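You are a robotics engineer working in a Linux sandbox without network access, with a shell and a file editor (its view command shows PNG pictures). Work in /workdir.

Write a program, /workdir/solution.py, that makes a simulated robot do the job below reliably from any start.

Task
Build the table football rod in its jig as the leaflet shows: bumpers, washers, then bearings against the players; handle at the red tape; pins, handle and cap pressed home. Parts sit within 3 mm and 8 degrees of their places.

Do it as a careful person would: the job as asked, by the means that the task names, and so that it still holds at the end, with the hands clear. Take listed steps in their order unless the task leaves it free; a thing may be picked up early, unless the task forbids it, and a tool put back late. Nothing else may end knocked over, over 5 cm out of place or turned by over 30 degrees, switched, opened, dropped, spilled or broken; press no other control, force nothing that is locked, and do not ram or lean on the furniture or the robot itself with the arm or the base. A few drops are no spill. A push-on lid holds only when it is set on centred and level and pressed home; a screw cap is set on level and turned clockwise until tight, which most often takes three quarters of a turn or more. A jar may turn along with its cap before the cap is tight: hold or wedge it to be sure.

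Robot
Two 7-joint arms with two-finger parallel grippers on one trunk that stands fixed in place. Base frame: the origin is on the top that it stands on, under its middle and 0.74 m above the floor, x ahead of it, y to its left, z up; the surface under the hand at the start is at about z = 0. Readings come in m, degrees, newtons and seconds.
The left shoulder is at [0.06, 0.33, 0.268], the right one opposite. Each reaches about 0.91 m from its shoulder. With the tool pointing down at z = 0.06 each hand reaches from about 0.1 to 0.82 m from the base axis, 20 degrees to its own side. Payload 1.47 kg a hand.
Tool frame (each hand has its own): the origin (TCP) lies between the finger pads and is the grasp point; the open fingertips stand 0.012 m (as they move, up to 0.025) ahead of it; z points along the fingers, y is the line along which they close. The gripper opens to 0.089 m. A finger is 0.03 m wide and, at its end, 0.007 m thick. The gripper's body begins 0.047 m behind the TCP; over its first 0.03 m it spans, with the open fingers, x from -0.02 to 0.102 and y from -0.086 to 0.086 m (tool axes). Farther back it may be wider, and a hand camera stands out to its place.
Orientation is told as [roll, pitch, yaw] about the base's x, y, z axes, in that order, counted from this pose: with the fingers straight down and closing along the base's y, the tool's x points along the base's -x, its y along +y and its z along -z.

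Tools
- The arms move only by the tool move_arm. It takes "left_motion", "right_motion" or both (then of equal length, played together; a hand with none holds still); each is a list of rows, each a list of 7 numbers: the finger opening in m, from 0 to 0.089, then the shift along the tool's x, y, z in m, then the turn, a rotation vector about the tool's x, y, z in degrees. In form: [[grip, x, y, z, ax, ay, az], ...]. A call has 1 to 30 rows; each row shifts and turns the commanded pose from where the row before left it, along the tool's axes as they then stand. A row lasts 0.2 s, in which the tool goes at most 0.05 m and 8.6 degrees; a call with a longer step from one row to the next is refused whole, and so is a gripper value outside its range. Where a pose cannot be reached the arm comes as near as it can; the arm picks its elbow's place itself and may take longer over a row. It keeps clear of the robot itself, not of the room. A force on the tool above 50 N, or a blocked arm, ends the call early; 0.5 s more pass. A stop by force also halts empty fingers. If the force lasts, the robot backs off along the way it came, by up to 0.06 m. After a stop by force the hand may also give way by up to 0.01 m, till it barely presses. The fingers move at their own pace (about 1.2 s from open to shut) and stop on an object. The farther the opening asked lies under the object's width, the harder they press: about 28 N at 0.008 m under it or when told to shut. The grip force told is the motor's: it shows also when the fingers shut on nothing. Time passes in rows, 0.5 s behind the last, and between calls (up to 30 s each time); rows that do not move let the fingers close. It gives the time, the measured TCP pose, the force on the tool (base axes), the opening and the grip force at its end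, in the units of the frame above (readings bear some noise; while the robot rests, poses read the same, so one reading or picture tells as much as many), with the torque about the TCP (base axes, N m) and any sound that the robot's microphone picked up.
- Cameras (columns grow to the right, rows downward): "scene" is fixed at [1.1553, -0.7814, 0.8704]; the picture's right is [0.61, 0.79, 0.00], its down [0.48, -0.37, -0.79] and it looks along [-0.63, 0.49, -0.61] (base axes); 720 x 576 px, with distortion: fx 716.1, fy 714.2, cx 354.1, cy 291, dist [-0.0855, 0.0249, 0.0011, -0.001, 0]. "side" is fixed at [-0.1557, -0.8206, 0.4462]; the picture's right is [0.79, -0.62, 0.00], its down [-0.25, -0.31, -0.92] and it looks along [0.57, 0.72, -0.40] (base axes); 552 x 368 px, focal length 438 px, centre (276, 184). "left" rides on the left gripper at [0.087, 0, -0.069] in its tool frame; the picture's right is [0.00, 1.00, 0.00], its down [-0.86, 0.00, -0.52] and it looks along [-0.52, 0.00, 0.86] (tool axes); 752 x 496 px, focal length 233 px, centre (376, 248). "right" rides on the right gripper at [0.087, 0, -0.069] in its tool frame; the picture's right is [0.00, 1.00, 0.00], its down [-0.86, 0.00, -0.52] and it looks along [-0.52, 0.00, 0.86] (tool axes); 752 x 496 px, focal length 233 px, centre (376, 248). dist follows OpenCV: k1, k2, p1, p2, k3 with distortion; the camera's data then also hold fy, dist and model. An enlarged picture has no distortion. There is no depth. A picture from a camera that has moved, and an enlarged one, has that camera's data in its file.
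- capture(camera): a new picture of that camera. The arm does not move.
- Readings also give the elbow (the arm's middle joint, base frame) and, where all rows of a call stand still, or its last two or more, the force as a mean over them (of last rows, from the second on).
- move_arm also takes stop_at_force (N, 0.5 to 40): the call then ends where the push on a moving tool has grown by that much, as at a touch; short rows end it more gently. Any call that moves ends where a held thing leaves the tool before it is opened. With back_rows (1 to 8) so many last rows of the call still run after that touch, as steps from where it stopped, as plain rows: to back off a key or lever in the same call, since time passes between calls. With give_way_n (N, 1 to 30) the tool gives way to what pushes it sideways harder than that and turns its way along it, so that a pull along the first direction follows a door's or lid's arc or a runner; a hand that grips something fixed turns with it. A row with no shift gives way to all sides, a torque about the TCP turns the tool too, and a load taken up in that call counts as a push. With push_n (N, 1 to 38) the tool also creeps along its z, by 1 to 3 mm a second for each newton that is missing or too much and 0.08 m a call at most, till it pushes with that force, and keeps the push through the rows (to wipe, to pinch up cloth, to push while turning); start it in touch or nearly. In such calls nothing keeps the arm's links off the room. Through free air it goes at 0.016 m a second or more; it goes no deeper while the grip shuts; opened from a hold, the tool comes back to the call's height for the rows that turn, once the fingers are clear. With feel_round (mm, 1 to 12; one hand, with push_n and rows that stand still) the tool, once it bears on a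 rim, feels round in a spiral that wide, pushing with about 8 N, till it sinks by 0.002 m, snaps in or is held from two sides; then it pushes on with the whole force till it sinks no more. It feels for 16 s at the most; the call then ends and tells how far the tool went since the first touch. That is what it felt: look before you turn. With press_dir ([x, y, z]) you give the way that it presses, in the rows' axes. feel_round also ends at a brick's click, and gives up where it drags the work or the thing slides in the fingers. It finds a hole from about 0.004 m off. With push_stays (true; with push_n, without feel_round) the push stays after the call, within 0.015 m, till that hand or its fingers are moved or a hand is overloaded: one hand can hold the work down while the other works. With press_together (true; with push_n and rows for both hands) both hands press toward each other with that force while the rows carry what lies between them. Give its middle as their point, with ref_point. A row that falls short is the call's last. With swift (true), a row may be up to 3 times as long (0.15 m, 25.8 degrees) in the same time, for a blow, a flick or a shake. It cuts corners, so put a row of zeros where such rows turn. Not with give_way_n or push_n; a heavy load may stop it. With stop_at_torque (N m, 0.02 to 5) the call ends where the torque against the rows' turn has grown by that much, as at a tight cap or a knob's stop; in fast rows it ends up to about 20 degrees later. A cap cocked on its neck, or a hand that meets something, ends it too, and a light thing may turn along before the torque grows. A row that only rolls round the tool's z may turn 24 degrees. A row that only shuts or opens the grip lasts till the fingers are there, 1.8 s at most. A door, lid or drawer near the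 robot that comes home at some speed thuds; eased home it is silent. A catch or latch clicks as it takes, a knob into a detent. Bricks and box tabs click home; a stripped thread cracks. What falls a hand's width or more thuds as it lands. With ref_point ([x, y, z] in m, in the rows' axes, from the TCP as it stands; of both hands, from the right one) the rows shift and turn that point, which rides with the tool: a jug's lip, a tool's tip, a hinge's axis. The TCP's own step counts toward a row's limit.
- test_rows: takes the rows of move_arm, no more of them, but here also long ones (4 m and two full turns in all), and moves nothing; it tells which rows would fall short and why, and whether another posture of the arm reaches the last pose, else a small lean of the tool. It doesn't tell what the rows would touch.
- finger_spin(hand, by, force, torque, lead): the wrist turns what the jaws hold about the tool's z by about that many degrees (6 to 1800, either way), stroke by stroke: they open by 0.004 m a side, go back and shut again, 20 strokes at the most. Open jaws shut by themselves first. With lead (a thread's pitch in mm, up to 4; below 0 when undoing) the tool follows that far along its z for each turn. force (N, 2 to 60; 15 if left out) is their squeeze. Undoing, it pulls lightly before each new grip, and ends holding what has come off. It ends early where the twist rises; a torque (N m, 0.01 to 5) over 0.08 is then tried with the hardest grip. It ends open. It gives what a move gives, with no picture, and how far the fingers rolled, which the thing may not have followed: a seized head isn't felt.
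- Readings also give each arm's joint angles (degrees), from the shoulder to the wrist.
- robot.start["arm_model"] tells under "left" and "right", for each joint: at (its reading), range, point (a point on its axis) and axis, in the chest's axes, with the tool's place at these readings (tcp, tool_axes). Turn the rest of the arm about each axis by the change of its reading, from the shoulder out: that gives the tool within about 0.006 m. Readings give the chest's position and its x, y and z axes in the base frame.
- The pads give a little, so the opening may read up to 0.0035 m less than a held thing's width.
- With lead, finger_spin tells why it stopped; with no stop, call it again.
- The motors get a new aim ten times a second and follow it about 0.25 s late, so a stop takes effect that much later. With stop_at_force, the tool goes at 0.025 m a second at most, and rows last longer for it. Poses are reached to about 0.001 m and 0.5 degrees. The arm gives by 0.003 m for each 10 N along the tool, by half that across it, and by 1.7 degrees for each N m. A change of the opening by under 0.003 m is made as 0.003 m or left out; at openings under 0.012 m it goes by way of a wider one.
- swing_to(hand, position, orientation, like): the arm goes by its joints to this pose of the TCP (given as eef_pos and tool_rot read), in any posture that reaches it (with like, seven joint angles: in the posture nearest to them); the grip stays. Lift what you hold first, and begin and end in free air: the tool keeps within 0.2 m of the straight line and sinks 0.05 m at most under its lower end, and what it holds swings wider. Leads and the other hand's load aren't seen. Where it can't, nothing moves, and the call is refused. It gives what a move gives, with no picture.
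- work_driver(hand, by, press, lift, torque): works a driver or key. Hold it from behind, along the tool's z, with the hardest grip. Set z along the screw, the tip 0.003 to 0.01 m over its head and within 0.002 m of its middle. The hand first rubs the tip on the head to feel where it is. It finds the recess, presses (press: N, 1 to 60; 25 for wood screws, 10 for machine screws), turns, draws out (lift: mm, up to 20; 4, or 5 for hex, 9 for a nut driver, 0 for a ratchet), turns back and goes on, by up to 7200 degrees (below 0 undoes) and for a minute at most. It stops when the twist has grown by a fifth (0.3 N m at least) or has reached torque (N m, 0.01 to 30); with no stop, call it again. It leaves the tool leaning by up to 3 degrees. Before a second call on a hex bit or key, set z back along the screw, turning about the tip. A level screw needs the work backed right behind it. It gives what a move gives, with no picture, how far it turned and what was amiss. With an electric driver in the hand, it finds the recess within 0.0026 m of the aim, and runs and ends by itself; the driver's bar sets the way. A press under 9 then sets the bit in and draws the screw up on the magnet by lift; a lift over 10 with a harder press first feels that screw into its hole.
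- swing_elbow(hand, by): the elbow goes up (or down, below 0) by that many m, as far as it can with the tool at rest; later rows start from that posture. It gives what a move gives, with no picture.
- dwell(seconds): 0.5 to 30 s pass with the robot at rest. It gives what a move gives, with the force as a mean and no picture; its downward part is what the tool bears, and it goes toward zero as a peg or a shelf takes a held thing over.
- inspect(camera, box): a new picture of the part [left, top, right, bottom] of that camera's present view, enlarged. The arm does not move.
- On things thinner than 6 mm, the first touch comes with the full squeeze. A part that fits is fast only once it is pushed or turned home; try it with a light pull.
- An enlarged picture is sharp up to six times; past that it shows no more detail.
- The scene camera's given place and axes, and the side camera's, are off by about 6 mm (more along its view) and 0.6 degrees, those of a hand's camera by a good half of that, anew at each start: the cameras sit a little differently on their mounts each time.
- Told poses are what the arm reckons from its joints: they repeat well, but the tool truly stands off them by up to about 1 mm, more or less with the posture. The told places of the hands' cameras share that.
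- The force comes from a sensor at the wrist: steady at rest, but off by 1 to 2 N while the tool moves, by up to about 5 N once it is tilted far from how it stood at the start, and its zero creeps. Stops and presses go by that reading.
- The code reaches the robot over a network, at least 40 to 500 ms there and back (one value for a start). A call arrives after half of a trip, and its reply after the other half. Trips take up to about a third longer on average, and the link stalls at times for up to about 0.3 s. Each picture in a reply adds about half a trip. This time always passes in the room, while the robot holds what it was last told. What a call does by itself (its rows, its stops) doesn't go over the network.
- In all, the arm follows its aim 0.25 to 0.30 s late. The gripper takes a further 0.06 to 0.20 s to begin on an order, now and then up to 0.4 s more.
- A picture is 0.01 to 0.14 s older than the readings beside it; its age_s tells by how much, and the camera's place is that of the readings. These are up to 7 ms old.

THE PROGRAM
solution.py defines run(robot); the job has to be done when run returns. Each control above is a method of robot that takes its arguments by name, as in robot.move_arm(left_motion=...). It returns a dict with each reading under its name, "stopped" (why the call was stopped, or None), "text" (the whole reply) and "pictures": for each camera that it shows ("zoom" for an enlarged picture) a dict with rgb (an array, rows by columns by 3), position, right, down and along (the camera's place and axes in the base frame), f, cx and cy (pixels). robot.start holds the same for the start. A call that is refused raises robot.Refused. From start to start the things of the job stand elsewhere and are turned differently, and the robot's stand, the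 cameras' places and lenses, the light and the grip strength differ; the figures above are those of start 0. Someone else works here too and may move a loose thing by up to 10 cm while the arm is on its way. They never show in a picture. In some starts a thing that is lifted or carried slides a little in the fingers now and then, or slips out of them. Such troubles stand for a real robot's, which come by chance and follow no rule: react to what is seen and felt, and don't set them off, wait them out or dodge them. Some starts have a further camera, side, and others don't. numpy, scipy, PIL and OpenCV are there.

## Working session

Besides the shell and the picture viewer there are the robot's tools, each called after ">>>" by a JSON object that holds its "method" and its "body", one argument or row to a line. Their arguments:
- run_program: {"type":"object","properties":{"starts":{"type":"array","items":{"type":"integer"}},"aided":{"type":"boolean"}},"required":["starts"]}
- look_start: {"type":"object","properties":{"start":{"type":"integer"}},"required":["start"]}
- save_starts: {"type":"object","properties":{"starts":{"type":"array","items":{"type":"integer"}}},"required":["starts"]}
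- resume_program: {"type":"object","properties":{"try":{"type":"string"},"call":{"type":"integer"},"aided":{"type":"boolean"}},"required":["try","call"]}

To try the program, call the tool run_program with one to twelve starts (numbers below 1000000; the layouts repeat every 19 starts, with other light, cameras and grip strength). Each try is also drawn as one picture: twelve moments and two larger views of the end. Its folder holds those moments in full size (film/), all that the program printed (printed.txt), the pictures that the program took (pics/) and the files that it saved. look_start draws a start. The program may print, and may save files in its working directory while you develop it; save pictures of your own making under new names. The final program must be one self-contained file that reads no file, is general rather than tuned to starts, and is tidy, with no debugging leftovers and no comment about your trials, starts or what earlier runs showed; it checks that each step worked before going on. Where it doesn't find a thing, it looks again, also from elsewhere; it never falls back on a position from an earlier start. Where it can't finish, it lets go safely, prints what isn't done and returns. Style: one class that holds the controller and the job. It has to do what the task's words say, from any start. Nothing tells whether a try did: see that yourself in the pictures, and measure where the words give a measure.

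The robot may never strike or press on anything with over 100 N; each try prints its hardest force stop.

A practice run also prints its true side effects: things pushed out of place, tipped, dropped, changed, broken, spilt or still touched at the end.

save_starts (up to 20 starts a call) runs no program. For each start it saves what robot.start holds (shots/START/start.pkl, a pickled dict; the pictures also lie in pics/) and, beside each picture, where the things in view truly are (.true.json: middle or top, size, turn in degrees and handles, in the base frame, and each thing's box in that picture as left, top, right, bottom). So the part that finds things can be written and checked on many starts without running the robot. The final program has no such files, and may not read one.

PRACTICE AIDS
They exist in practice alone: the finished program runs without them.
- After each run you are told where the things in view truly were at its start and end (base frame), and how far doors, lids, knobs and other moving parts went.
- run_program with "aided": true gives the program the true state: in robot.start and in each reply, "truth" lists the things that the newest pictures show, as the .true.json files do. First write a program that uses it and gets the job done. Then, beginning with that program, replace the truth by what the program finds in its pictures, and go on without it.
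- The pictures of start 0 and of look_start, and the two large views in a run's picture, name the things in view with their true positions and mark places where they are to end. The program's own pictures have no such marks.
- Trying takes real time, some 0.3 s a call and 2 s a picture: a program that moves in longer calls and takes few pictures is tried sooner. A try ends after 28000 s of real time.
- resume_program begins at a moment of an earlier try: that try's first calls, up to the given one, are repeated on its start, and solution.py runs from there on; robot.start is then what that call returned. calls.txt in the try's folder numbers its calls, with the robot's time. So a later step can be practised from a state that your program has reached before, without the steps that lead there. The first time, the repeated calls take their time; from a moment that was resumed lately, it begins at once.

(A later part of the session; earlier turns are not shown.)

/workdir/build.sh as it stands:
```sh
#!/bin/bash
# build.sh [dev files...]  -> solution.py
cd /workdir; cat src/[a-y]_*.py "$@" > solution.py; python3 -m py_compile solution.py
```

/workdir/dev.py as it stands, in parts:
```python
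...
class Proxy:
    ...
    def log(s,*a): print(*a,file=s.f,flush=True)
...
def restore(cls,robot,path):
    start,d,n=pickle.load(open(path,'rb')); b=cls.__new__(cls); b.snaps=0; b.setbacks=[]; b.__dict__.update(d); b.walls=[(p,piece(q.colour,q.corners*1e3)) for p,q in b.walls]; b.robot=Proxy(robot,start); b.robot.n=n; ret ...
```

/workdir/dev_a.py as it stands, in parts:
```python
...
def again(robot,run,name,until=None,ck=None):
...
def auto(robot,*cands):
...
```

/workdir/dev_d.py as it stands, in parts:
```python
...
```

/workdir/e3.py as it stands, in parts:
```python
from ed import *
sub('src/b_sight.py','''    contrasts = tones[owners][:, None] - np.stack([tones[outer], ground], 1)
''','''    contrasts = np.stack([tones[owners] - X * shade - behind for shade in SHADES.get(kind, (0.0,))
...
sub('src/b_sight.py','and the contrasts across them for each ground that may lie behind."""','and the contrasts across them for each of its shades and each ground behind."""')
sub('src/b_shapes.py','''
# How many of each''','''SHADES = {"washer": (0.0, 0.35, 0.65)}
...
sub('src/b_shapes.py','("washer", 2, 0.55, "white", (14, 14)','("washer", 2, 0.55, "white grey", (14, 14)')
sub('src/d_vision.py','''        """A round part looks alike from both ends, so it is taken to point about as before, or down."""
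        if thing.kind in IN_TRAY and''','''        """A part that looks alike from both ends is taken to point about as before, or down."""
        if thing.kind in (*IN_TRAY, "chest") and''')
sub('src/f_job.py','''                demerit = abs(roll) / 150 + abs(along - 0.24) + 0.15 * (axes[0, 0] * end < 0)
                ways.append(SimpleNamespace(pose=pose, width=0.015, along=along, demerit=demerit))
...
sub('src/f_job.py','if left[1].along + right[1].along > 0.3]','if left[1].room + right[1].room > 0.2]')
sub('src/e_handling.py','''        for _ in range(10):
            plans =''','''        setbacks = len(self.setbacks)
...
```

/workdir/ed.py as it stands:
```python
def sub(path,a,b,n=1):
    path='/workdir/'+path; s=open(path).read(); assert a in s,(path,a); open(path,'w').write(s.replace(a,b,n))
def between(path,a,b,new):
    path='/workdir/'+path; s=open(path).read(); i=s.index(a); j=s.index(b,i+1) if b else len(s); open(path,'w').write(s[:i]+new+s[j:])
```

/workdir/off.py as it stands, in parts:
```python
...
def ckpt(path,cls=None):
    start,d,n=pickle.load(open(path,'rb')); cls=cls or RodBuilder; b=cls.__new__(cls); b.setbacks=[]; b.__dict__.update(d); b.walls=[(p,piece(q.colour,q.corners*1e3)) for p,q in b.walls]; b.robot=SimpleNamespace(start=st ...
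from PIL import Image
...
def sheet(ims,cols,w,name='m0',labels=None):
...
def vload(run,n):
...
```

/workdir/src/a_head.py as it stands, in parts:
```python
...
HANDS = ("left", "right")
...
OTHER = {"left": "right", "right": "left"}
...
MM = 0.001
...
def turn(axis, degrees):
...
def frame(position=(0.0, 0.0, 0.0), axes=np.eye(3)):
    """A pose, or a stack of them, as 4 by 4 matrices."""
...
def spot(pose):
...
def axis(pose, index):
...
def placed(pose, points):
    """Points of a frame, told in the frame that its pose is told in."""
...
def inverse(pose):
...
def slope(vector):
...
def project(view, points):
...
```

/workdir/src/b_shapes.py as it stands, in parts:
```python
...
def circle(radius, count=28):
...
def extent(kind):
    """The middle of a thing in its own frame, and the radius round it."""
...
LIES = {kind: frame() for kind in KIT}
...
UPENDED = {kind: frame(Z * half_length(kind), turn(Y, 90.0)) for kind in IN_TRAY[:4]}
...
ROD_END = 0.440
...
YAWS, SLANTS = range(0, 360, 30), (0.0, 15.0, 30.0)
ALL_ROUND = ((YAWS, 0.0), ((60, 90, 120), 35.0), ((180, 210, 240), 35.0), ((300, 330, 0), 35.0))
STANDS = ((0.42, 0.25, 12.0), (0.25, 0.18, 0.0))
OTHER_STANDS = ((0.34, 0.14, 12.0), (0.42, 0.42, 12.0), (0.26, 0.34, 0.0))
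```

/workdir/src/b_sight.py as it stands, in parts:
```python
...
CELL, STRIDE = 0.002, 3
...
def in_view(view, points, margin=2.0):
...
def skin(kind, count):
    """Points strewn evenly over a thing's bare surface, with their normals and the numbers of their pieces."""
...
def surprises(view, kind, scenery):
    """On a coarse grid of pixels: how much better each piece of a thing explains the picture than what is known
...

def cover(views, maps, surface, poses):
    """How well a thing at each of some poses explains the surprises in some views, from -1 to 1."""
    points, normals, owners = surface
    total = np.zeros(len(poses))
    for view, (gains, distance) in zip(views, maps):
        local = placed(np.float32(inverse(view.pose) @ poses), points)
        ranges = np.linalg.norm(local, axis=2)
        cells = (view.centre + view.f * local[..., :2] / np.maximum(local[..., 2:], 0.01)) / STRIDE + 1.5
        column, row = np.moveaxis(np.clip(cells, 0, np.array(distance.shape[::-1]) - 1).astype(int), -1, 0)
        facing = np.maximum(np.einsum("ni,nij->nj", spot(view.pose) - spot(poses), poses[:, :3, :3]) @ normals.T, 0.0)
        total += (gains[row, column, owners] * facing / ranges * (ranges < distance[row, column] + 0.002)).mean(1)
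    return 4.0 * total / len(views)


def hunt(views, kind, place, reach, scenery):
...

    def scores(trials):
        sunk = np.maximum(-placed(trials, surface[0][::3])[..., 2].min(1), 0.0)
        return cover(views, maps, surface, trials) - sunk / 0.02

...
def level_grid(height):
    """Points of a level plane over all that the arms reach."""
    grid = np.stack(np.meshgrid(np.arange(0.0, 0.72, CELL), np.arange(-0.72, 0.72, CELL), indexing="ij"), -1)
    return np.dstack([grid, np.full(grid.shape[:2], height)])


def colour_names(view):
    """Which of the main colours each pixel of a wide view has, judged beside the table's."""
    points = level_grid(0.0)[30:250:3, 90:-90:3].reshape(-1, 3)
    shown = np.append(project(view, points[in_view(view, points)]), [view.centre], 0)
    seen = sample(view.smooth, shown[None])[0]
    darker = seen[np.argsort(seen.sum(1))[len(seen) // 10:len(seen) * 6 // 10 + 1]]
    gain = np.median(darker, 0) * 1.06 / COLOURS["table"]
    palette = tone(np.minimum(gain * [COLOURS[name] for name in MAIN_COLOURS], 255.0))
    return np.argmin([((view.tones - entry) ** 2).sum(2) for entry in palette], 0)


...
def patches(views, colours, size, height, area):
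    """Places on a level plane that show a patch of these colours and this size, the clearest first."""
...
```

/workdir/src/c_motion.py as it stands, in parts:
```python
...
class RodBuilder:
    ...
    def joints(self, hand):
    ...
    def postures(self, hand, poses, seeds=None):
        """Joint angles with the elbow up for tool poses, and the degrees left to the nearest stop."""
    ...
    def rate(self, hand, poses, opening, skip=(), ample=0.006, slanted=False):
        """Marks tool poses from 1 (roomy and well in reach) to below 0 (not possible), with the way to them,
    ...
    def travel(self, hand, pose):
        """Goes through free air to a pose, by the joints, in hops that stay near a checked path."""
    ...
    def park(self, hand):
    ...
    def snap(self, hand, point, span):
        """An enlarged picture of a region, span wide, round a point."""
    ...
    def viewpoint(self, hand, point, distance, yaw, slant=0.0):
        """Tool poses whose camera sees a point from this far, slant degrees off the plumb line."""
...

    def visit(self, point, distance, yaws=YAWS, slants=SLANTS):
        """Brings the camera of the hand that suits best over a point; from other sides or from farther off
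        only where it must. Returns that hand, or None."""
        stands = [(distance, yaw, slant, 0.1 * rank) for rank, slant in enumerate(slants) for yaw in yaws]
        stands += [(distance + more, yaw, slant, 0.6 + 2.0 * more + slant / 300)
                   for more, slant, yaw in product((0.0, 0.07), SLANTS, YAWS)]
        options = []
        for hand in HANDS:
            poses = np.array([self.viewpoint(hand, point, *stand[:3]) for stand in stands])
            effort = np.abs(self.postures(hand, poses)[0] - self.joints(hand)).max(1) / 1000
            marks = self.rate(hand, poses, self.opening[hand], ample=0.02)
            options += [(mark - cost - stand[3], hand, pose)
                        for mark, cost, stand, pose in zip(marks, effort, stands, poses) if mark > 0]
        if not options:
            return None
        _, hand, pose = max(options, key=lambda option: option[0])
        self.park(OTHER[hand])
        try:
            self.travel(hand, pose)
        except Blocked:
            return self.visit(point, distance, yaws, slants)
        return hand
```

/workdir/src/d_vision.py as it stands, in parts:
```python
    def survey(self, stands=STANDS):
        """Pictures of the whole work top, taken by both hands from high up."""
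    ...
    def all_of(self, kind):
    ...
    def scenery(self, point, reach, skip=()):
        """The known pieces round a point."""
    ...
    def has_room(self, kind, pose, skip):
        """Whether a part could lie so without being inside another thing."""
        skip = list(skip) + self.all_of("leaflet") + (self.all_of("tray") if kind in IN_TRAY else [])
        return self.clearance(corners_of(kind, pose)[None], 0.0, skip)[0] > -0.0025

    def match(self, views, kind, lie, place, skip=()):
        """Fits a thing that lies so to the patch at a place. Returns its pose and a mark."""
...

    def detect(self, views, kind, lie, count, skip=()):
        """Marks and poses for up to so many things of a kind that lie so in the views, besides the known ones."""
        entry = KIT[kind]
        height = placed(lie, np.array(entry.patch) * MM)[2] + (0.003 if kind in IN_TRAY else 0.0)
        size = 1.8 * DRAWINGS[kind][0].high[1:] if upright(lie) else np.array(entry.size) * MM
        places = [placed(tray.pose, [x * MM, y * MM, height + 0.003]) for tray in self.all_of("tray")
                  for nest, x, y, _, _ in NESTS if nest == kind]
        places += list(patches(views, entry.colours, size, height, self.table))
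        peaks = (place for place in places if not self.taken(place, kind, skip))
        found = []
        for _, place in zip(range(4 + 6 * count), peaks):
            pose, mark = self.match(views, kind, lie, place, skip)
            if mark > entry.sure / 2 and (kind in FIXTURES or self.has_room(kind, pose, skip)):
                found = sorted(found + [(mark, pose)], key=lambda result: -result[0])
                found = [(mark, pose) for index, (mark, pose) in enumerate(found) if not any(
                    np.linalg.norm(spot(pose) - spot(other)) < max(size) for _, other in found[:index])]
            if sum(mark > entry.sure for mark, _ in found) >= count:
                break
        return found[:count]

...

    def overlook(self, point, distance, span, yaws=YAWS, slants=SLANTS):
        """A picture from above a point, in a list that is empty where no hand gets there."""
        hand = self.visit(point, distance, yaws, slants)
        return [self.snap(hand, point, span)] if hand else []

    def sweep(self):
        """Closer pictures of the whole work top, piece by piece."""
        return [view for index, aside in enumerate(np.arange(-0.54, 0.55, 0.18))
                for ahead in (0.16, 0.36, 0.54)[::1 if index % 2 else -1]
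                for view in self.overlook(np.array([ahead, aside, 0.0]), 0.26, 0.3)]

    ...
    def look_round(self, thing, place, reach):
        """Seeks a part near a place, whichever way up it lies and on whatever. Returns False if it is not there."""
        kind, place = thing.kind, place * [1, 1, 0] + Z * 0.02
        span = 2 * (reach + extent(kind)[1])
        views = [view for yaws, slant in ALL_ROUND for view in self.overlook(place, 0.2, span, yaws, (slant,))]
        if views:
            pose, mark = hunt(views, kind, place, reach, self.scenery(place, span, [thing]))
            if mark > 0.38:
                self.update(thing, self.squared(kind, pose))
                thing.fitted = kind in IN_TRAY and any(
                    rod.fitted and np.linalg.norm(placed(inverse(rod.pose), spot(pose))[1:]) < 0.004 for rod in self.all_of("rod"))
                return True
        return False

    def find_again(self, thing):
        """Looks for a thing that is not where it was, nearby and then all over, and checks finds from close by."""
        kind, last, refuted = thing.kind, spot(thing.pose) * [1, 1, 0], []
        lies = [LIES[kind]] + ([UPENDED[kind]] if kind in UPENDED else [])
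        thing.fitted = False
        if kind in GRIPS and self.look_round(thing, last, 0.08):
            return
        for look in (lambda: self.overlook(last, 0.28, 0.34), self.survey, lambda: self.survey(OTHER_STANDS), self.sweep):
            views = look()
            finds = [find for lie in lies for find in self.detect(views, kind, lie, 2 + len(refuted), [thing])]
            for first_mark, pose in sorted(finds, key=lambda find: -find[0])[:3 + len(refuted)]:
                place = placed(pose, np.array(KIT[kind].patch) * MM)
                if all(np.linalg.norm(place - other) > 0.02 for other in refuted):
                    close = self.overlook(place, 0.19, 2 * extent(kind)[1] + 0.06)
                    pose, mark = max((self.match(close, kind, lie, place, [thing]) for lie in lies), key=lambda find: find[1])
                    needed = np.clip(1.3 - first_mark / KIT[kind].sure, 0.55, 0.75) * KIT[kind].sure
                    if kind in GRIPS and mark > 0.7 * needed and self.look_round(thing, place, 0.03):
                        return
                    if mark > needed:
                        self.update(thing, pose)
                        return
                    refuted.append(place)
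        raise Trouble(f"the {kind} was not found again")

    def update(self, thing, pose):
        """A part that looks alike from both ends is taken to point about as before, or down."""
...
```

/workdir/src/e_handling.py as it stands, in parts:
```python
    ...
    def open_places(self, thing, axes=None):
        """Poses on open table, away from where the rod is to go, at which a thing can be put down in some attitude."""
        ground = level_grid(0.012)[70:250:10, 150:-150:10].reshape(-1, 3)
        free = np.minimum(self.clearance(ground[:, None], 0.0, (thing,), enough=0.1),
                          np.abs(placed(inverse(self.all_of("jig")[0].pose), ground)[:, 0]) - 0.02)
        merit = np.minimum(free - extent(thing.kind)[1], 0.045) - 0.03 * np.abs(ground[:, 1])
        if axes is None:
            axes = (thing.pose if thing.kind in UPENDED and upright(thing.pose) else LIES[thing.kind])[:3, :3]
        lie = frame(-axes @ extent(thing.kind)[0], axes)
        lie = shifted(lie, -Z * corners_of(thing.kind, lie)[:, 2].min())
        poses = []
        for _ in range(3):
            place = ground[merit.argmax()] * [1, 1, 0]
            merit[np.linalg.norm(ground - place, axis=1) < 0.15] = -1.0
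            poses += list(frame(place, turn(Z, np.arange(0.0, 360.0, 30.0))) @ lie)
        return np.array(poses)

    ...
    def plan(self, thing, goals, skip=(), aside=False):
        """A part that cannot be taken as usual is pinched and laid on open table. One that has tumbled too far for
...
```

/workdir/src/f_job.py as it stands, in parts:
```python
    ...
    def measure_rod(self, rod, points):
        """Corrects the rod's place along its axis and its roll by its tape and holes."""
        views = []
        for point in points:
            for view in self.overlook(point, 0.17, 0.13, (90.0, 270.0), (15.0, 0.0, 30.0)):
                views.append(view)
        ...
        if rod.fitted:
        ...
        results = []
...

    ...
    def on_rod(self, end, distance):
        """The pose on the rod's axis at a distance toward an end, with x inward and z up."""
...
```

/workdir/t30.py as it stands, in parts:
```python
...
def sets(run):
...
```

View /workdir/runs/076_start282/film.png

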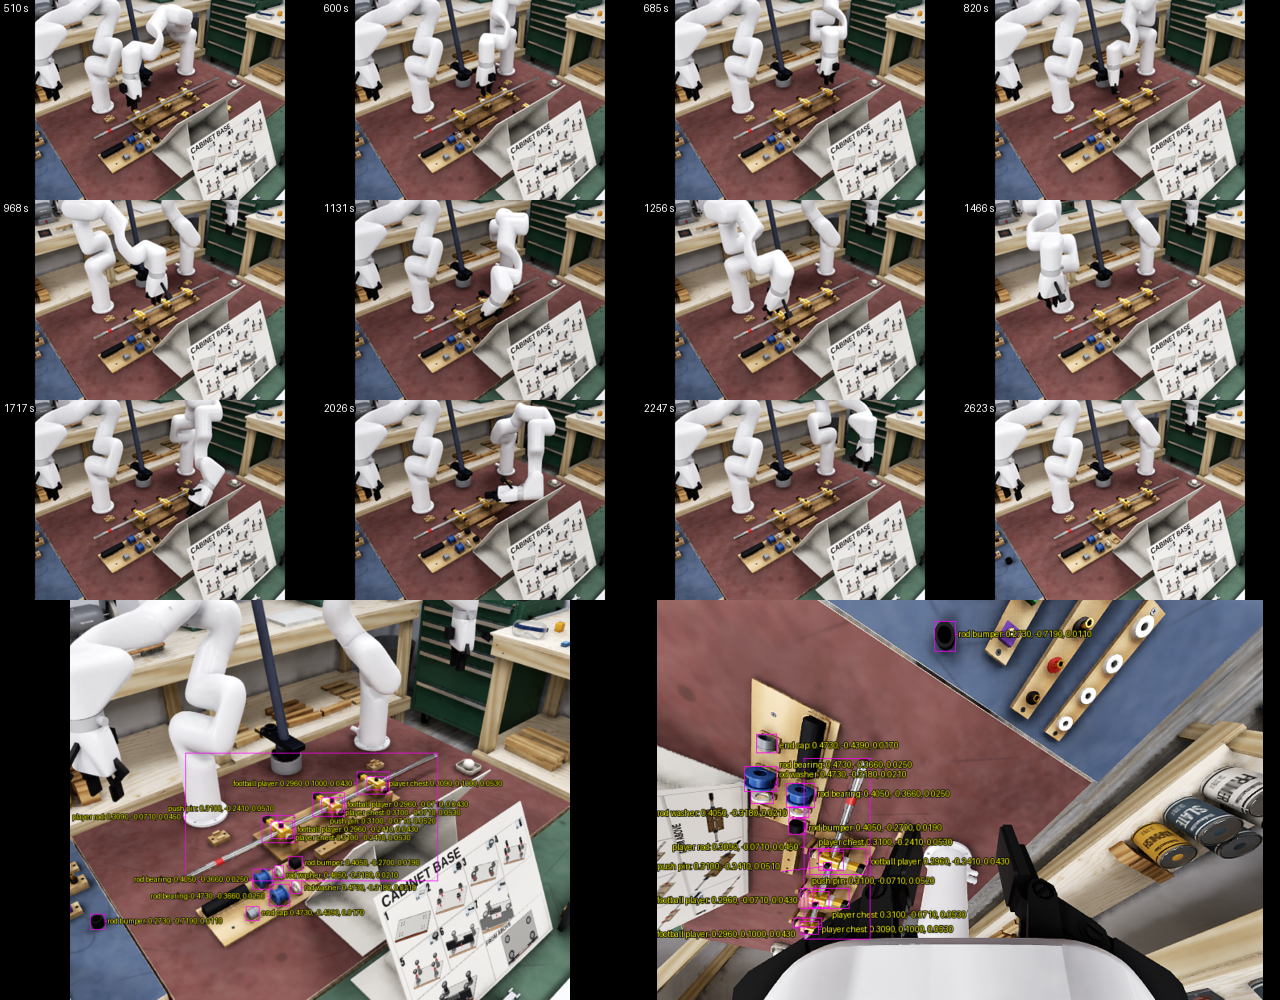

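```bash
cd /workdir && cat > t33.py <<'EOF'
from off import *
ims=[]
for last,name,place,true in ((70,'pin 1',(187,-152),(170,-178,6.5)),(84,'pin 3',(299,-263),(366,-323,6.5)),(103,'pin 3',(303,-212),(250,-214,18.6))):
    b=ckpt(glob.glob(f'runs/076*/ck_round{last}.pkl')[0]); th=[t for t in b.things if t.name==name][0]
    views=[vload('076',n) for n in range(last-3,last+1)]
    for v in views:
        im=v.d['rgb'].copy(); p=project(v,np.array(true)*MM); cv2.circle(im,tuple(p.round().astype(int)),50,(0,255,0),2); ims.append(im)
sheet(ims,4,330)
EOF
python3 t33.py
```

```text
(no output)
```

View /workdir/pics/m0.png

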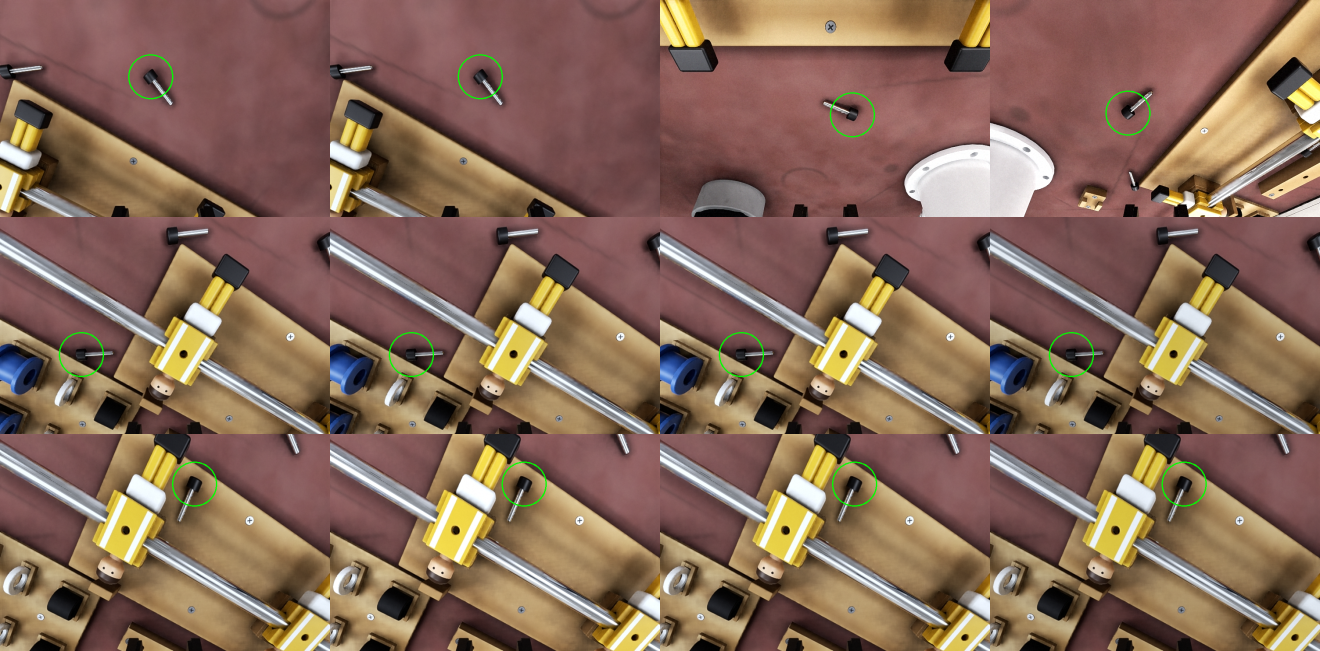

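```bash
cd /workdir && python3 - <<'EOF'
from ed import *
between('src/b_sight.py','def cover(','    def scores','''def gains_at(view, surprise, local, owners):
    """The surprises at points that are told in a camera's frame, for the pieces that they belong to."""
    gains, distance = surprise
    cells = (view.centre + view.f * local[..., :2] / np.maximum(local[..., 2:], 0.01)) / STRIDE + 1.5
    column, row = np.moveaxis(np.clip(cells, 0, np.array(distance.shape[::-1]) - 1).astype(int), -1, 0)
    return gains[row, column, owners] * (np.linalg.norm(local, axis=-1) < distance[row, column] + 0.002)


def cover(views, maps, surface, poses):
    """How well a thing at each of some poses explains the surprises in some views, from -1 to 1."""
    points, normals, owners = surface
    total = np.zeros(len(poses))
    for view, surprise in zip(views, maps):
        toward = np.einsum("ni,nij->nj", spot(view.pose) - spot(poses), poses[:, :3, :3])
        facing = np.maximum(toward / np.linalg.norm(toward, axis=1, keepdims=True) @ normals.T, 0.0)
        total += (gains_at(view, surprise, placed(np.float32(inverse(view.pose) @ poses), points), owners) * facing).mean(1)
    return 4.0 * total / len(views)


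def hunt(views, kind, place, reach, scenery):
    """The pose of a thing that may lie any way up near a place, and a mark from its edges and its cover."""
    chance, (middle, radius) = np.random.default_rng(0), extent(kind)
    maps = [surprises(view, kind, scenery) for view in views]
    points, _, owners = (np.tile(column.T, 400).T for column in skin(kind, 1000))
    places = place * [1, 1, 0] + chance.uniform([-reach, -reach, 0.0], [reach, reach, 0.08], points.shape)
    merits = sum(gains_at(view, surprise, placed(inverse(view.pose), places), owners) for view, surprise in zip(views, maps))
    seeds = np.argsort(-np.maximum(merits, 0.0) ** 4 / chance.exponential(size=len(merits)))[:3000].repeat(4)
    poses = frame(places[seeds], Rotation.from_quat(chance.normal(size=(len(seeds), 4))).as_matrix()) @ frame(-points[seeds])

''')
sub('src/b_shapes.py','ALL_ROUND = ((YAWS, 0.0), ((60, 90, 120), 35.0), ((180, 210, 240), 35.0), ((300, 330, 0), 35.0))\n','')
sub('src/d_vision.py','''        span = 2 * (reach + extent(kind)[1])
        views = [view for yaws, slant in ALL_ROUND for view in self.overlook(place, 0.2, span, yaws, (slant,))]
''','''        span, views = 2 * (reach + extent(kind)[1]), []
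        for slant in (0.0, 35.0, 35.0, 35.0):
            views += self.overlook(place, 0.2, span, slants=(slant,), unlike=views)
''')
between('src/d_vision.py','    def overlook(','    def sweep','''    def overlook(self, point, distance, span, **wishes):
        """A picture from above a point, in a list that is empty where no hand gets there."""
        hand = self.visit(point, distance, **wishes)
        return [self.snap(hand, point, span)] if hand else []

''')
sub('src/f_job.py','0.17, 0.13, (90.0, 270.0), (15.0, 0.0, 30.0))','0.17, 0.13, yaws=(90.0, 270.0), slants=(15.0, 0.0, 30.0))')
between('src/c_motion.py','    def visit(',None,'''    def visit(self, point, distance, yaws=YAWS, slants=SLANTS, unlike=()):
        """Brings the camera of the hand that suits best over a point, away from where some views were taken; from
        other sides or from farther off only where it must. Returns that hand, or None."""
        stands = [(distance, yaw, slant, 0.1 * rank) for rank, slant in enumerate(slants) for yaw in yaws]
        stands += [(distance + more, yaw, slant, 0.6 + 2.0 * more + slant / 300)
                   for more, slant, yaw in product((0.0, 0.07), SLANTS, YAWS)]
        options = []
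        for hand in HANDS:
            poses = np.array([self.viewpoint(hand, point, *stand[:3]) for stand in stands])
            effort = np.abs(self.postures(hand, poses)[0] - self.joints(hand)).max(1) / 1000
            for view in unlike:
                effort += 2.0 * np.exp(-(np.linalg.norm(spot(poses @ self.mount[hand]) - spot(view.pose), axis=1) / 0.1) ** 2)
            marks = self.rate(hand, poses, self.opening[hand], ample=0.02)
            options += [(mark - cost - stand[3], hand, pose)
                        for mark, cost, stand, pose in zip(marks, effort, stands, poses) if mark > 0]
        if not options:
            return None
        _, hand, pose = max(options, key=lambda option: option[0])
        self.park(OTHER[hand])
        try:
            self.travel(hand, pose)
        except Blocked:
            return self.visit(point, distance, yaws, slants, unlike)
        return hand
''')
sub('src/d_vision.py','''        """Whether a part could lie so without being inside another thing."""
''','''        """Whether a part could lie so without being inside another thing, or being a known one."""
        if any(np.linalg.norm(spot(pose) - spot(thing.pose)) < 0.008 for thing in self.all_of(kind)
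               if thing.name not in [other.name for other in skip]):
            return False
''')
EOF
cat > t34.py <<'EOF'
from t30 import *
def rounds(run):
    for l in open(glob.glob(f'runs/{run}*/log.txt')[0]):
        m=re.match(r'  ROUND (\w+ \d) \[(.*?)\] ([\d.]+) v(\d+)-(\d+) (.*)',l)
        if m:
            b=ckpt(glob.glob(f'runs/{run}*/ck_round{m.group(5)}.pkl')[0]); th=[t for t in b.things if t.name==m.group(1)][0]
            yield b,th,np.array(m.group(2).split(),float)*MM,float(m.group(3)),[vload(run,n) for n in range(int(m.group(4)),int(m.group(5))+1)],m.group(6)
if __name__=='__main__':
  for run in sys.argv[1:]:
    it=((b,th,last,.08,v,'') for b,th,last,v,tr in sets(run)) if run in('073','074') else rounds(run)
    for b,th,place,reach,views,was in it:
        t0=time.time(); p,m=hunt(views,th.kind,place,reach,b.scenery(place*[1,1,0]+Z*.02,2*(reach+extent(th.kind)[1]),[th]))
        print(run,th.name,'%.1fs'%(time.time()-t0),'m%.2f'%m,(spot(p)*1e3).round(),'x%.0f z%.0f'%(slope(axis(p,0)),slope(axis(p,2))),'|',was[:50],flush=True)
EOF
(python3 t34.py 073 074 075 > /tmp/a.txt &) ; python3 t34.py 076; sleep 25; cat /tmp/a.txt
```

```text
076 pin 1 6.6s m0.57 [500.  68.   6.] x-7 z32 | True m0.58 [500.4  67.6   6.4] h-133 x-8 z82
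076 pin 2 6.3s m0.64 [ 233. -295.    6.] x-8 z18 | True m0.65 [ 233.2 -295.2    6.6] h131 x-8 z82
076 pin 1 6.3s m0.71 [ 170. -178.    6.] x-7 z10 | False m0.06
076 pin 1 5.4s m-0.00 [ 235. -224.  104.] x-5 z-44 | False m0.01
076 pin 3 6.9s m0.60 [ 366. -323.    6.] x4 z63 | True m0.50 [ 359.2 -316.    31.7] h118 x-43 z47
076 pin 3 6.1s m0.63 [ 366. -323.    6.] x-8 z77 | False m0.25
076 pin 3 6.4s m0.59 [ 366. -323.    6.] x-9 z-5 | True m0.58 [ 366.1 -323.     7.1] h124 x-9 z81
076 pin 3 7.6s m0.95 [ 248. -214.   10.] x-6 z81 | True m0.48 [ 255.5 -213.7   35.7] h-177 x-76 z14
076 pin 3 7.2s m0.60 [ 250. -214.   18.] x-8 z-13 | True m0.60 [ 250.2 -214.1   18.6] h6 x-8 z82
076 pin 3 7.3s m0.68 [ 138. -155.    6.] x-6 z-32 | True m0.67 [ 169.8 -178.3    6.5] h70 x-8 z82
076 pin 1 7.7s m0.03 [ 129. -319.   30.] x37 z-33 | False m0.02
076 pin 1 6.6s m0.67 [ 138. -156.    6.] x-7 z55 | True m0.66 [ 138.1 -156.2    6.4] h-11 x-8 z82
076 bumper 1 8.4s m0.29 [ 402. -511.   19.] x2 z25 | False m0.28
076 bumper 1 7.5s m-0.17 [ 550. -300.   40.] x-60 z30 | False m-0.07
076 bumper 1 6.8s m0.02 [ 545. -258.   32.] x-61 z-29 | False m0.03
073 player 2 6.6s m0.63 [ 269. -150.   36.] x0 z-90 | 
073 player 1 6.8s m0.66 [264. -73.  20.] x22 z68 | 
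073 player 3 6.7s m0.60 [280. -13.  11.] x-0 z90 | 
074 chest 1 5.8s m0.72 [ 323. -320.   13.] x-0 z-89 | 
074 chest 2 5.2s m0.62 [309. -80.  46.] x-1 z89 | 
074 chest 3 5.5s m0.59 [374. 229.  -0.] x-1 z89 | 
074 pin 1 6.4s m0.53 [ 379. -162.    6.] x-8 z-49 | 
074 pin 2 5.7s m0.01 [286.  90.  16.] x84 z-4 | 
074 washer 2 7.5s m0.77 [ 378. -263.   25.] x0 z-33 | 
074 bumper 1 7.4s m0.80 [ 324. -152.   25.] x1 z-89 | 
074 bearing 2 4.3s m0.00 [410.  10. 115.] x-9 z25 | 
074 cap 1 7.5s m0.77 [ 282. -239.   66.] x-0 z46 | 
075 player 2 6.8s m0.56 [ 283. -137.   12.] x-0 z90 | True m0.56 [ 283.3 -137.5   12. ] h2 x0 z90
075 player 2 8.4s m0.70 [ 311. -331.   24.] x1 z-89 | True m0.70 [ 311.  -330.6   25.6] h16 x1 z-89
075 player 1 8.4s m0.62 [ 451. -150.   25.] x1 z-89 | True m0.62 [ 451.1 -150.2   25.6] h-90 x1 z-89
075 player 3 6.1s m0.64 [445. 184.   0.] x0 z89 | True m0.64 [445.  183.5   0. ] h-5 x0 z90
075 player 1 5.5s m0.65 [448. 306.   0.] x0 z90 | True m0.65 [448.4 306.    0. ] h-117 x-0 z90
075 player 2 5.8s m0.65 [439. 259.   0.] x0 z90 | True m0.65 [439.4 259.4   0. ] h-91 x-0 z90
075 player 2 5.6s m0.67 [498. 304.   0.] x0 z89 | True m0.67 [497.6 303.8   0. ] h-106 x-0 z90
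075 chest 1 5.1s m0.57 [ 310. -225.   46.] x0 z90 | True m0.57 [ 309.9 -225.4   45.6] h-1 x0 z90
```

```bash
cd /workdir && grep -A400 "STEP bumpers Lost" runs/076*/log.txt | grep -E "pic|DETECT|ROUND" | cut -c1-90 | tr '\n' ' ' | cut -c1-900; cat > t35.py <<'EOF'
from off import *
ims=[];lab=[]
for n in range(146,175):
    try: v=vload('076',n)
    except Exception: continue
    P=np.array([.273,-.719,.011])
    if in_view(v,P):
        im=v.d['rgb'].copy(); p=project(v,P); cv2.circle(im,tuple(p.round().astype(int)),40,(0,255,0),2); ims.append(im); lab.append(n)
sheet(ims[:8],4,330,labels=lab)
EOF
python3 t35.py
```

```text
   pic 146    pic 147    pic 148    pic 149   ROUND bumper 1 [ 306. -545.    0.] 0.08 v146-149 False m0.28    pic 150   DETECT bumper [([236, -678, 13], 0, 0.33)]   DETECT bumper []    pic 151    pic 152    pic 153    pic 154    pic 155    pic 156    pic 157    pic 158    pic 159   DETECT bumper [([516, -305, 13], 0, 0.32)]   DETECT bumper []    pic 160    pic 161    pic 162    pic 163    pic 164   ROUND bumper 1 [ 516. -305.   13.] 0.03 v161-164 False m-0.07    pic 165    pic 166    pic 167    pic 168    pic 169    pic 170    pic 171    pic 172    pic 173    pic 174    pic 175    pic 176   DETECT bumper [([516, -265, 13], -90, 0.3)]   DETECT bumper []    pic 177    pic 178    pic 179    pic 180    pic 181   ROUND bumper 1 [ 516. -265.   13.] 0.03 v178-181 False m0.03    pic 182    pic 183    pic 184    pic 185    pic 186    pic 187    pic 188    pic 189    pic 190    pic 191    pic 192 
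```

View /workdir/pics/m0.png

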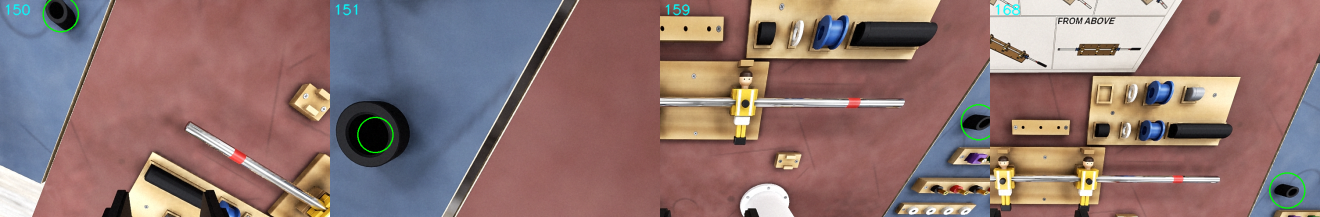

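```bash
cd /workdir && python3 - <<'EOF'
from ed import *
sub('src/b_sight.py','np.arange(-0.72, 0.72, CELL)','np.arange(-0.86, 0.86, CELL)')
sub('src/b_sight.py','[30:250:3, 90:-90:3]','[30:250:3, 160:-160:3]')
sub('src/e_handling.py','[70:250:10, 150:-150:10]','[70:250:10, 220:-220:10]')
sub('src/d_vision.py','''        places += list(patches(views, entry.colours, size, height, self.table))
''','''        area = self.table.copy()
        for thing in skip:
            area |= np.linalg.norm(level_grid(0.0) - spot(thing.pose), axis=2) < 0.35
        places += list(patches(views, entry.colours, size, height, area))
''')
sub('dev.py',"b.robot=Proxy(robot,start)","b.table=np.pad(b.table,((0,0),((860-b.table.shape[1])//2,)*2)); b.robot=Proxy(robot,start)")
sub('off.py',"b.robot=SimpleNamespace(start=start)","b.table=np.pad(b.table,((0,0),((860-b.table.shape[1])//2,)*2)); b.robot=SimpleNamespace(start=start)")
EOF
cat > t36.py <<'EOF'
from off import *
b=ckpt(glob.glob('runs/076*/ck_round149.pkl')[0]); th=[t for t in b.things if t.name=='bumper 1'][0]; print(level_grid(0).shape,b.table.shape)
for ns in ([150],range(152,160),range(165,173)):
    views=[vload('076',n) for n in ns]
    for lie in (LIES['bumper'],UPENDED['bumper']):
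        t0=time.time(); print(list(ns)[0],[((spot(p)*1e3).round(),round(m,2)) for m,p in b.detect(views,'bumper',lie,2,[th])],'%.0fs'%(time.time()-t0))
v=[vload('076',151)]
for lie in (LIES['bumper'],UPENDED['bumper']): p,m=b.match(v,'bumper',lie,np.array([.273,-.719,.011]),[th]); print(spot(p),m)
th.pose=p
for end in (-1,1):
    pl=b.plan(th,b.on_rod(end,ROD_END+.015)@frame(axes=turn(X,np.arange(0,360,30.)))); print(pl.mark,pl.direct,pl.hand)
EOF
python3 t36.py
```

```text
(360, 860, 3) (360, 860)
150 [(array([ 273., -717.,   13.]), 0.58)] 2s
150 [(array([ 273., -718.,   11.]), 0.74)] 2s
152 [(array([ 273., -714.,   13.]), 0.76)] 3s
152 [(array([ 272., -717.,   11.]), 0.81)] 2s
165 [(array([ 273., -714.,   13.]), 0.72), (array([ 383., -180.,   13.]), 0.32)] 3s
165 [(array([ 273., -717.,   11.]), 0.79)] 2s
[ 0.2708 -0.7181  0.013 ] 0.26555855024895936
[ 0.2721 -0.7193  0.011 ] 0.4795552410588544
0.9562500000000003 True right
0.897960423450288 False right
```

```bash
cd /workdir && python3 - <<'EOF'
from ed import *
sub('src/d_vision.py','''        area = self.table.copy()
        for thing in skip:
            area |= np.linalg.norm(level_grid(0.0) - spot(thing.pose), axis=2) < 0.35
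        places += list(patches(views, entry.colours, size, height, area))
''','''        places += list(patches(views, entry.colours, size, height, self.table | beyond))
''')
sub('src/d_vision.py','def detect(self, views, kind, lie, count, skip=()):','def detect(self, views, kind, lie, count, skip=(), beyond=False):')
sub('src/d_vision.py','''        for look in (lambda: self.overlook(last, 0.28, 0.34), self.survey, lambda: self.survey(OTHER_STANDS), self.sweep):
            views = look()
            finds = [find for lie in lies for find in self.detect(views, kind, lie, 2 + len(refuted), [thing])]
''','''        for look, roll in ((lambda: self.overlook(last, 0.28, 0.34), 0.0), (self.survey, 0.0),
                           (lambda: self.survey(OTHER_STANDS), 0.4), (self.sweep, 0.4)):
            views, beyond = look(), np.linalg.norm(level_grid(0.0) - last, axis=2) < roll
            finds = [find for lie in lies for find in self.detect(views, kind, lie, 2 + len(refuted), [thing], beyond)]
''')
sub('src/d_vision.py','''"""Looks for a thing that is not where it was, nearby and then all over, and checks finds from close by."""''','''"""Looks for a thing that is not where it was: nearby, all over the table, and then as far beyond it as the
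        thing may have rolled. Checks finds from close by."""''')
EOF
cat > dev_t.py <<'EOF'
def run(robot):
    DROP.update(bumper=1,washer=2,bearing=1,cap=1,handle=1)
    c=auto(robot,('057_start282','pin_1'),('057_start271','pin_1'),('057_start282','bumpers'),('057_start271','bumpers'),('066_start285','bumpers'),('066_start285','washers'),('066_start285','bearings'),('066_start285','handle_and_cap'))
    again(robot,c[0],c[1])
EOF
./build.sh dev.py dev_a.py dev_d.py dev_t.py
```

```text
(no output)
```

>>> {"method": "resume_program", "body": {
  "try": "066_start285",
  "call": 607
}}

```text
start 285: the program ran to its end; ended at 2237 s after 1076 calls; force stops 1, the hardest at 50 N; side effects: none; picture: runs/077_start285/film.png
truly, at the start (base frame, m): football player middle [0.297, 0.191, 0.013], turned -80.0 degrees; player chest middle [0.409, -0.06, 0.007], turned 160.0 degrees; football player middle [0.39, 0.269, 0.013], turned -92.0 degrees; player chest middle [0.125, 0.084, 0.007], turned 155.0 degrees; football player middle [0.366, 0.362, 0.013], turned -84.0 degrees; player chest middle [0.454, -0.184, 0.007], turned 79.0 degrees; player rod middle [0.188, -0.07, 0.022], turned 90.0 degrees; rod bumper middle [0.405, -0.27, 0.019], turned 90.0 degrees; rod bumper middle [0.473, -0.27, 0.019], turned 90.0 degrees; rod washer middle [0.405, -0.318, 0.021], turned 90.0 degrees; rod washer middle [0.473, -0.318, 0.021], turned 90.0 degrees; rod bearing middle [0.405, -0.366, 0.025], turned -126.0 degrees; rod bearing middle [0.473, -0.366, 0.025], turned -126.0 degrees; end cap middle [0.473, -0.439, 0.017], turned -90.0 degrees; push pin middle [0.572, -0.318, 0.004], turned 173.0 degrees; push pin middle [0.611, -0.364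, 0.004], turned 61.0 degrees
truly, at the end (base frame, m): football player middle [0.296, -0.071, 0.043], turned -90.0 degrees; player chest middle [0.31, -0.071, 0.053], turned 90.0 degrees; football player middle [0.296, -0.241, 0.043], turned -90.0 degrees; player chest middle [0.31, 0.099, 0.053], turned 90.0 degrees; football player middle [0.296, 0.099, 0.043], turned -90.0 degrees; player chest middle [0.31, -0.241, 0.053], turned 90.0 degrees; player rod middle [0.31, -0.071, 0.045], turned 0.0 degrees; rod bumper middle [0.31, -0.273, 0.045], turned 0.0 degrees; rod bumper middle [0.309, 0.13, 0.045], turned -180.0 degrees; rod washer middle [0.309, 0.144, 0.045], turned 0.0 degrees; rod washer middle [0.31, -0.286, 0.045], turned 0.0 degrees; rod bearing middle [0.309, 0.16, 0.045], turned -180.0 degrees; rod bearing middle [0.31, -0.303, 0.045], turned 0.0 degrees; end cap middle [0.309, 0.364, 0.045], turned 0.0 degrees; push pin middle [0.31, 0.099, 0.052], turned -61.0 degrees; push pin middle [0.31, -0.241, 0.051], turned -74.0 degrees
bumpers Lost
bumpers again
bumpers again
washers Lost
washers Lost
washers Lost
washers Lost
bearings Lost
handle and cap Lost
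handle and cap Lost
All parts are on their seats and pressed, but 4 of 5 push fits were heard to snap.
```

```bash
cd /workdir; grep -E "DROP|ROUND|FOUND|PLAN|STEP|SHOVE|SLID|DETECT|leant|50 N|above 50" runs/077*/log.txt | cut -c1-230 | awk '/PLAN/{if(/pinch/||/via/)print;next}1' | head -70
```

```text
  DROP bumper 2 [ 305. -512.   95.]
STEP bumpers Lost
  ROUND bumper 2 [ 305. -512.    0.] 0.08 v66-69 False m0.03
  DETECT bumper [([177, -592, 13], 34, 0.72)]
  DETECT bumper [([176, -593, 11], -70, 0.83)]
  ROUND bumper 2 [ 176. -593.   11.] 0.03 v72-75 True m0.69 [ 175.6 -592.7   11. ] h32 x-90 z0
  FOUND bumper 2 [ 305. -512.   95.] -> [ 176. -593.   11.] upright
  INHAND bumper SLID [ 2.2 -0.1 -5. ] 23.7
STEP bumpers False snaps 3
  INHAND bumper SLID [-7.3  1.7  0.5] 15.6
STEP bumpers False snaps 3
  PLAN bumper 1 right via [440.   0.  13.] 0.55 w26 dem0.00  tilt0
STEP bumpers True snaps 3
  DROP washer 1 [ 307. -505.   96.]
STEP washers Lost
  ROUND washer 1 [ 307. -505.    0.] 0.08 v97-100 True m0.85 [ 198.  -547.6    2.5] h-149 x-90 z0
  FOUND washer 1 [ 307. -505.   96.] -> [ 198. -548.    3.] upright
988 1314s play<move_all<move<shift<pick  R p[193.1, -551.8, 32.8] r[0.1, -29.9, 29.7] F[-1.9, -0.1, 7.1] w19.2/2  STOP stopped in row 2 (right hand): the force on the tool passed its limit at 50 N (the readings are from after the 
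STEP washers Lost
  ROUND washer 1 [ 196. -550.    0.] 0.08 v102-105 True m0.78 [ 202.9 -545.8    2.5] h122 x-90 z0
  FOUND washer 1 [ 196. -550.    6.] -> [ 203. -546.    3.] upright
STEP washers Lost
  ROUND washer 1 [ 202. -545.    0.] 0.08 v107-110 True m0.78 [ 204.1 -539.9    2.5] h127 x-90 z0
  FOUND washer 1 [ 202. -545.   12.] -> [ 204. -540.    3.] upright
  DROP washer 1 [ 299. -512.   96.]
STEP washers Lost
  ROUND washer 1 [ 299. -512.    0.] 0.08 v112-115 True m0.89 [ 283.5 -472.8   14.5] h11 x0 z90
  FOUND washer 1 [ 299. -512.   96.] -> [ 283. -473.   15.] 
  PLAN washer 1 right via [140.   0.  14.] 0.24 w29 dem0.41 pinch tilt0
  PLAN washer 1 right via [440.   0.  14.] 0.22 w5 dem0.28 pinch tilt0
STEP washers True snaps 3
  DROP bearing 2 [ 313. -501.   96.]
STEP bearings Lost
  ROUND bearing 2 [ 313. -501.    0.] 0.08 v129-132 True m0.75 [ 275.1 -583.9   14. ] h141 x-90 z0
  FOUND bearing 2 [ 313. -501.   96.] -> [ 275. -584.   14.] upright
  PLAN bearing 2 right via [140.   0.  14.] 1.16 w39 dem0.00  tilt90
STEP bearings True snaps 3
  DROP handle 1 [ 316. -587.   96.]
STEP handle and cap Lost
  ROUND handle 1 [ 316. -587.    0.] 0.08 v146-149 True m0.79 [ 337.5 -576.5   14.8] h89 x0 z90
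  FOUND handle 1 [ 316. -587.   96.] -> [ 337. -576.   15.] 
  PLAN cap 1 right via [440.   0.  11.] 0.39 w22 dem0.00  tilt0
  DROP cap 1 [381. 323.  95.]
STEP handle and cap Lost
  ROUND cap 1 [381. 323.   0.] 0.08 v157-160 True m0.71 [381.7 306.3  11.1] h-86 x0 z90
  FOUND cap 1 [381. 323.  95.] -> [382. 306.  11.] 
STEP handle and cap True snaps 4
STEP last look True snaps 4
```

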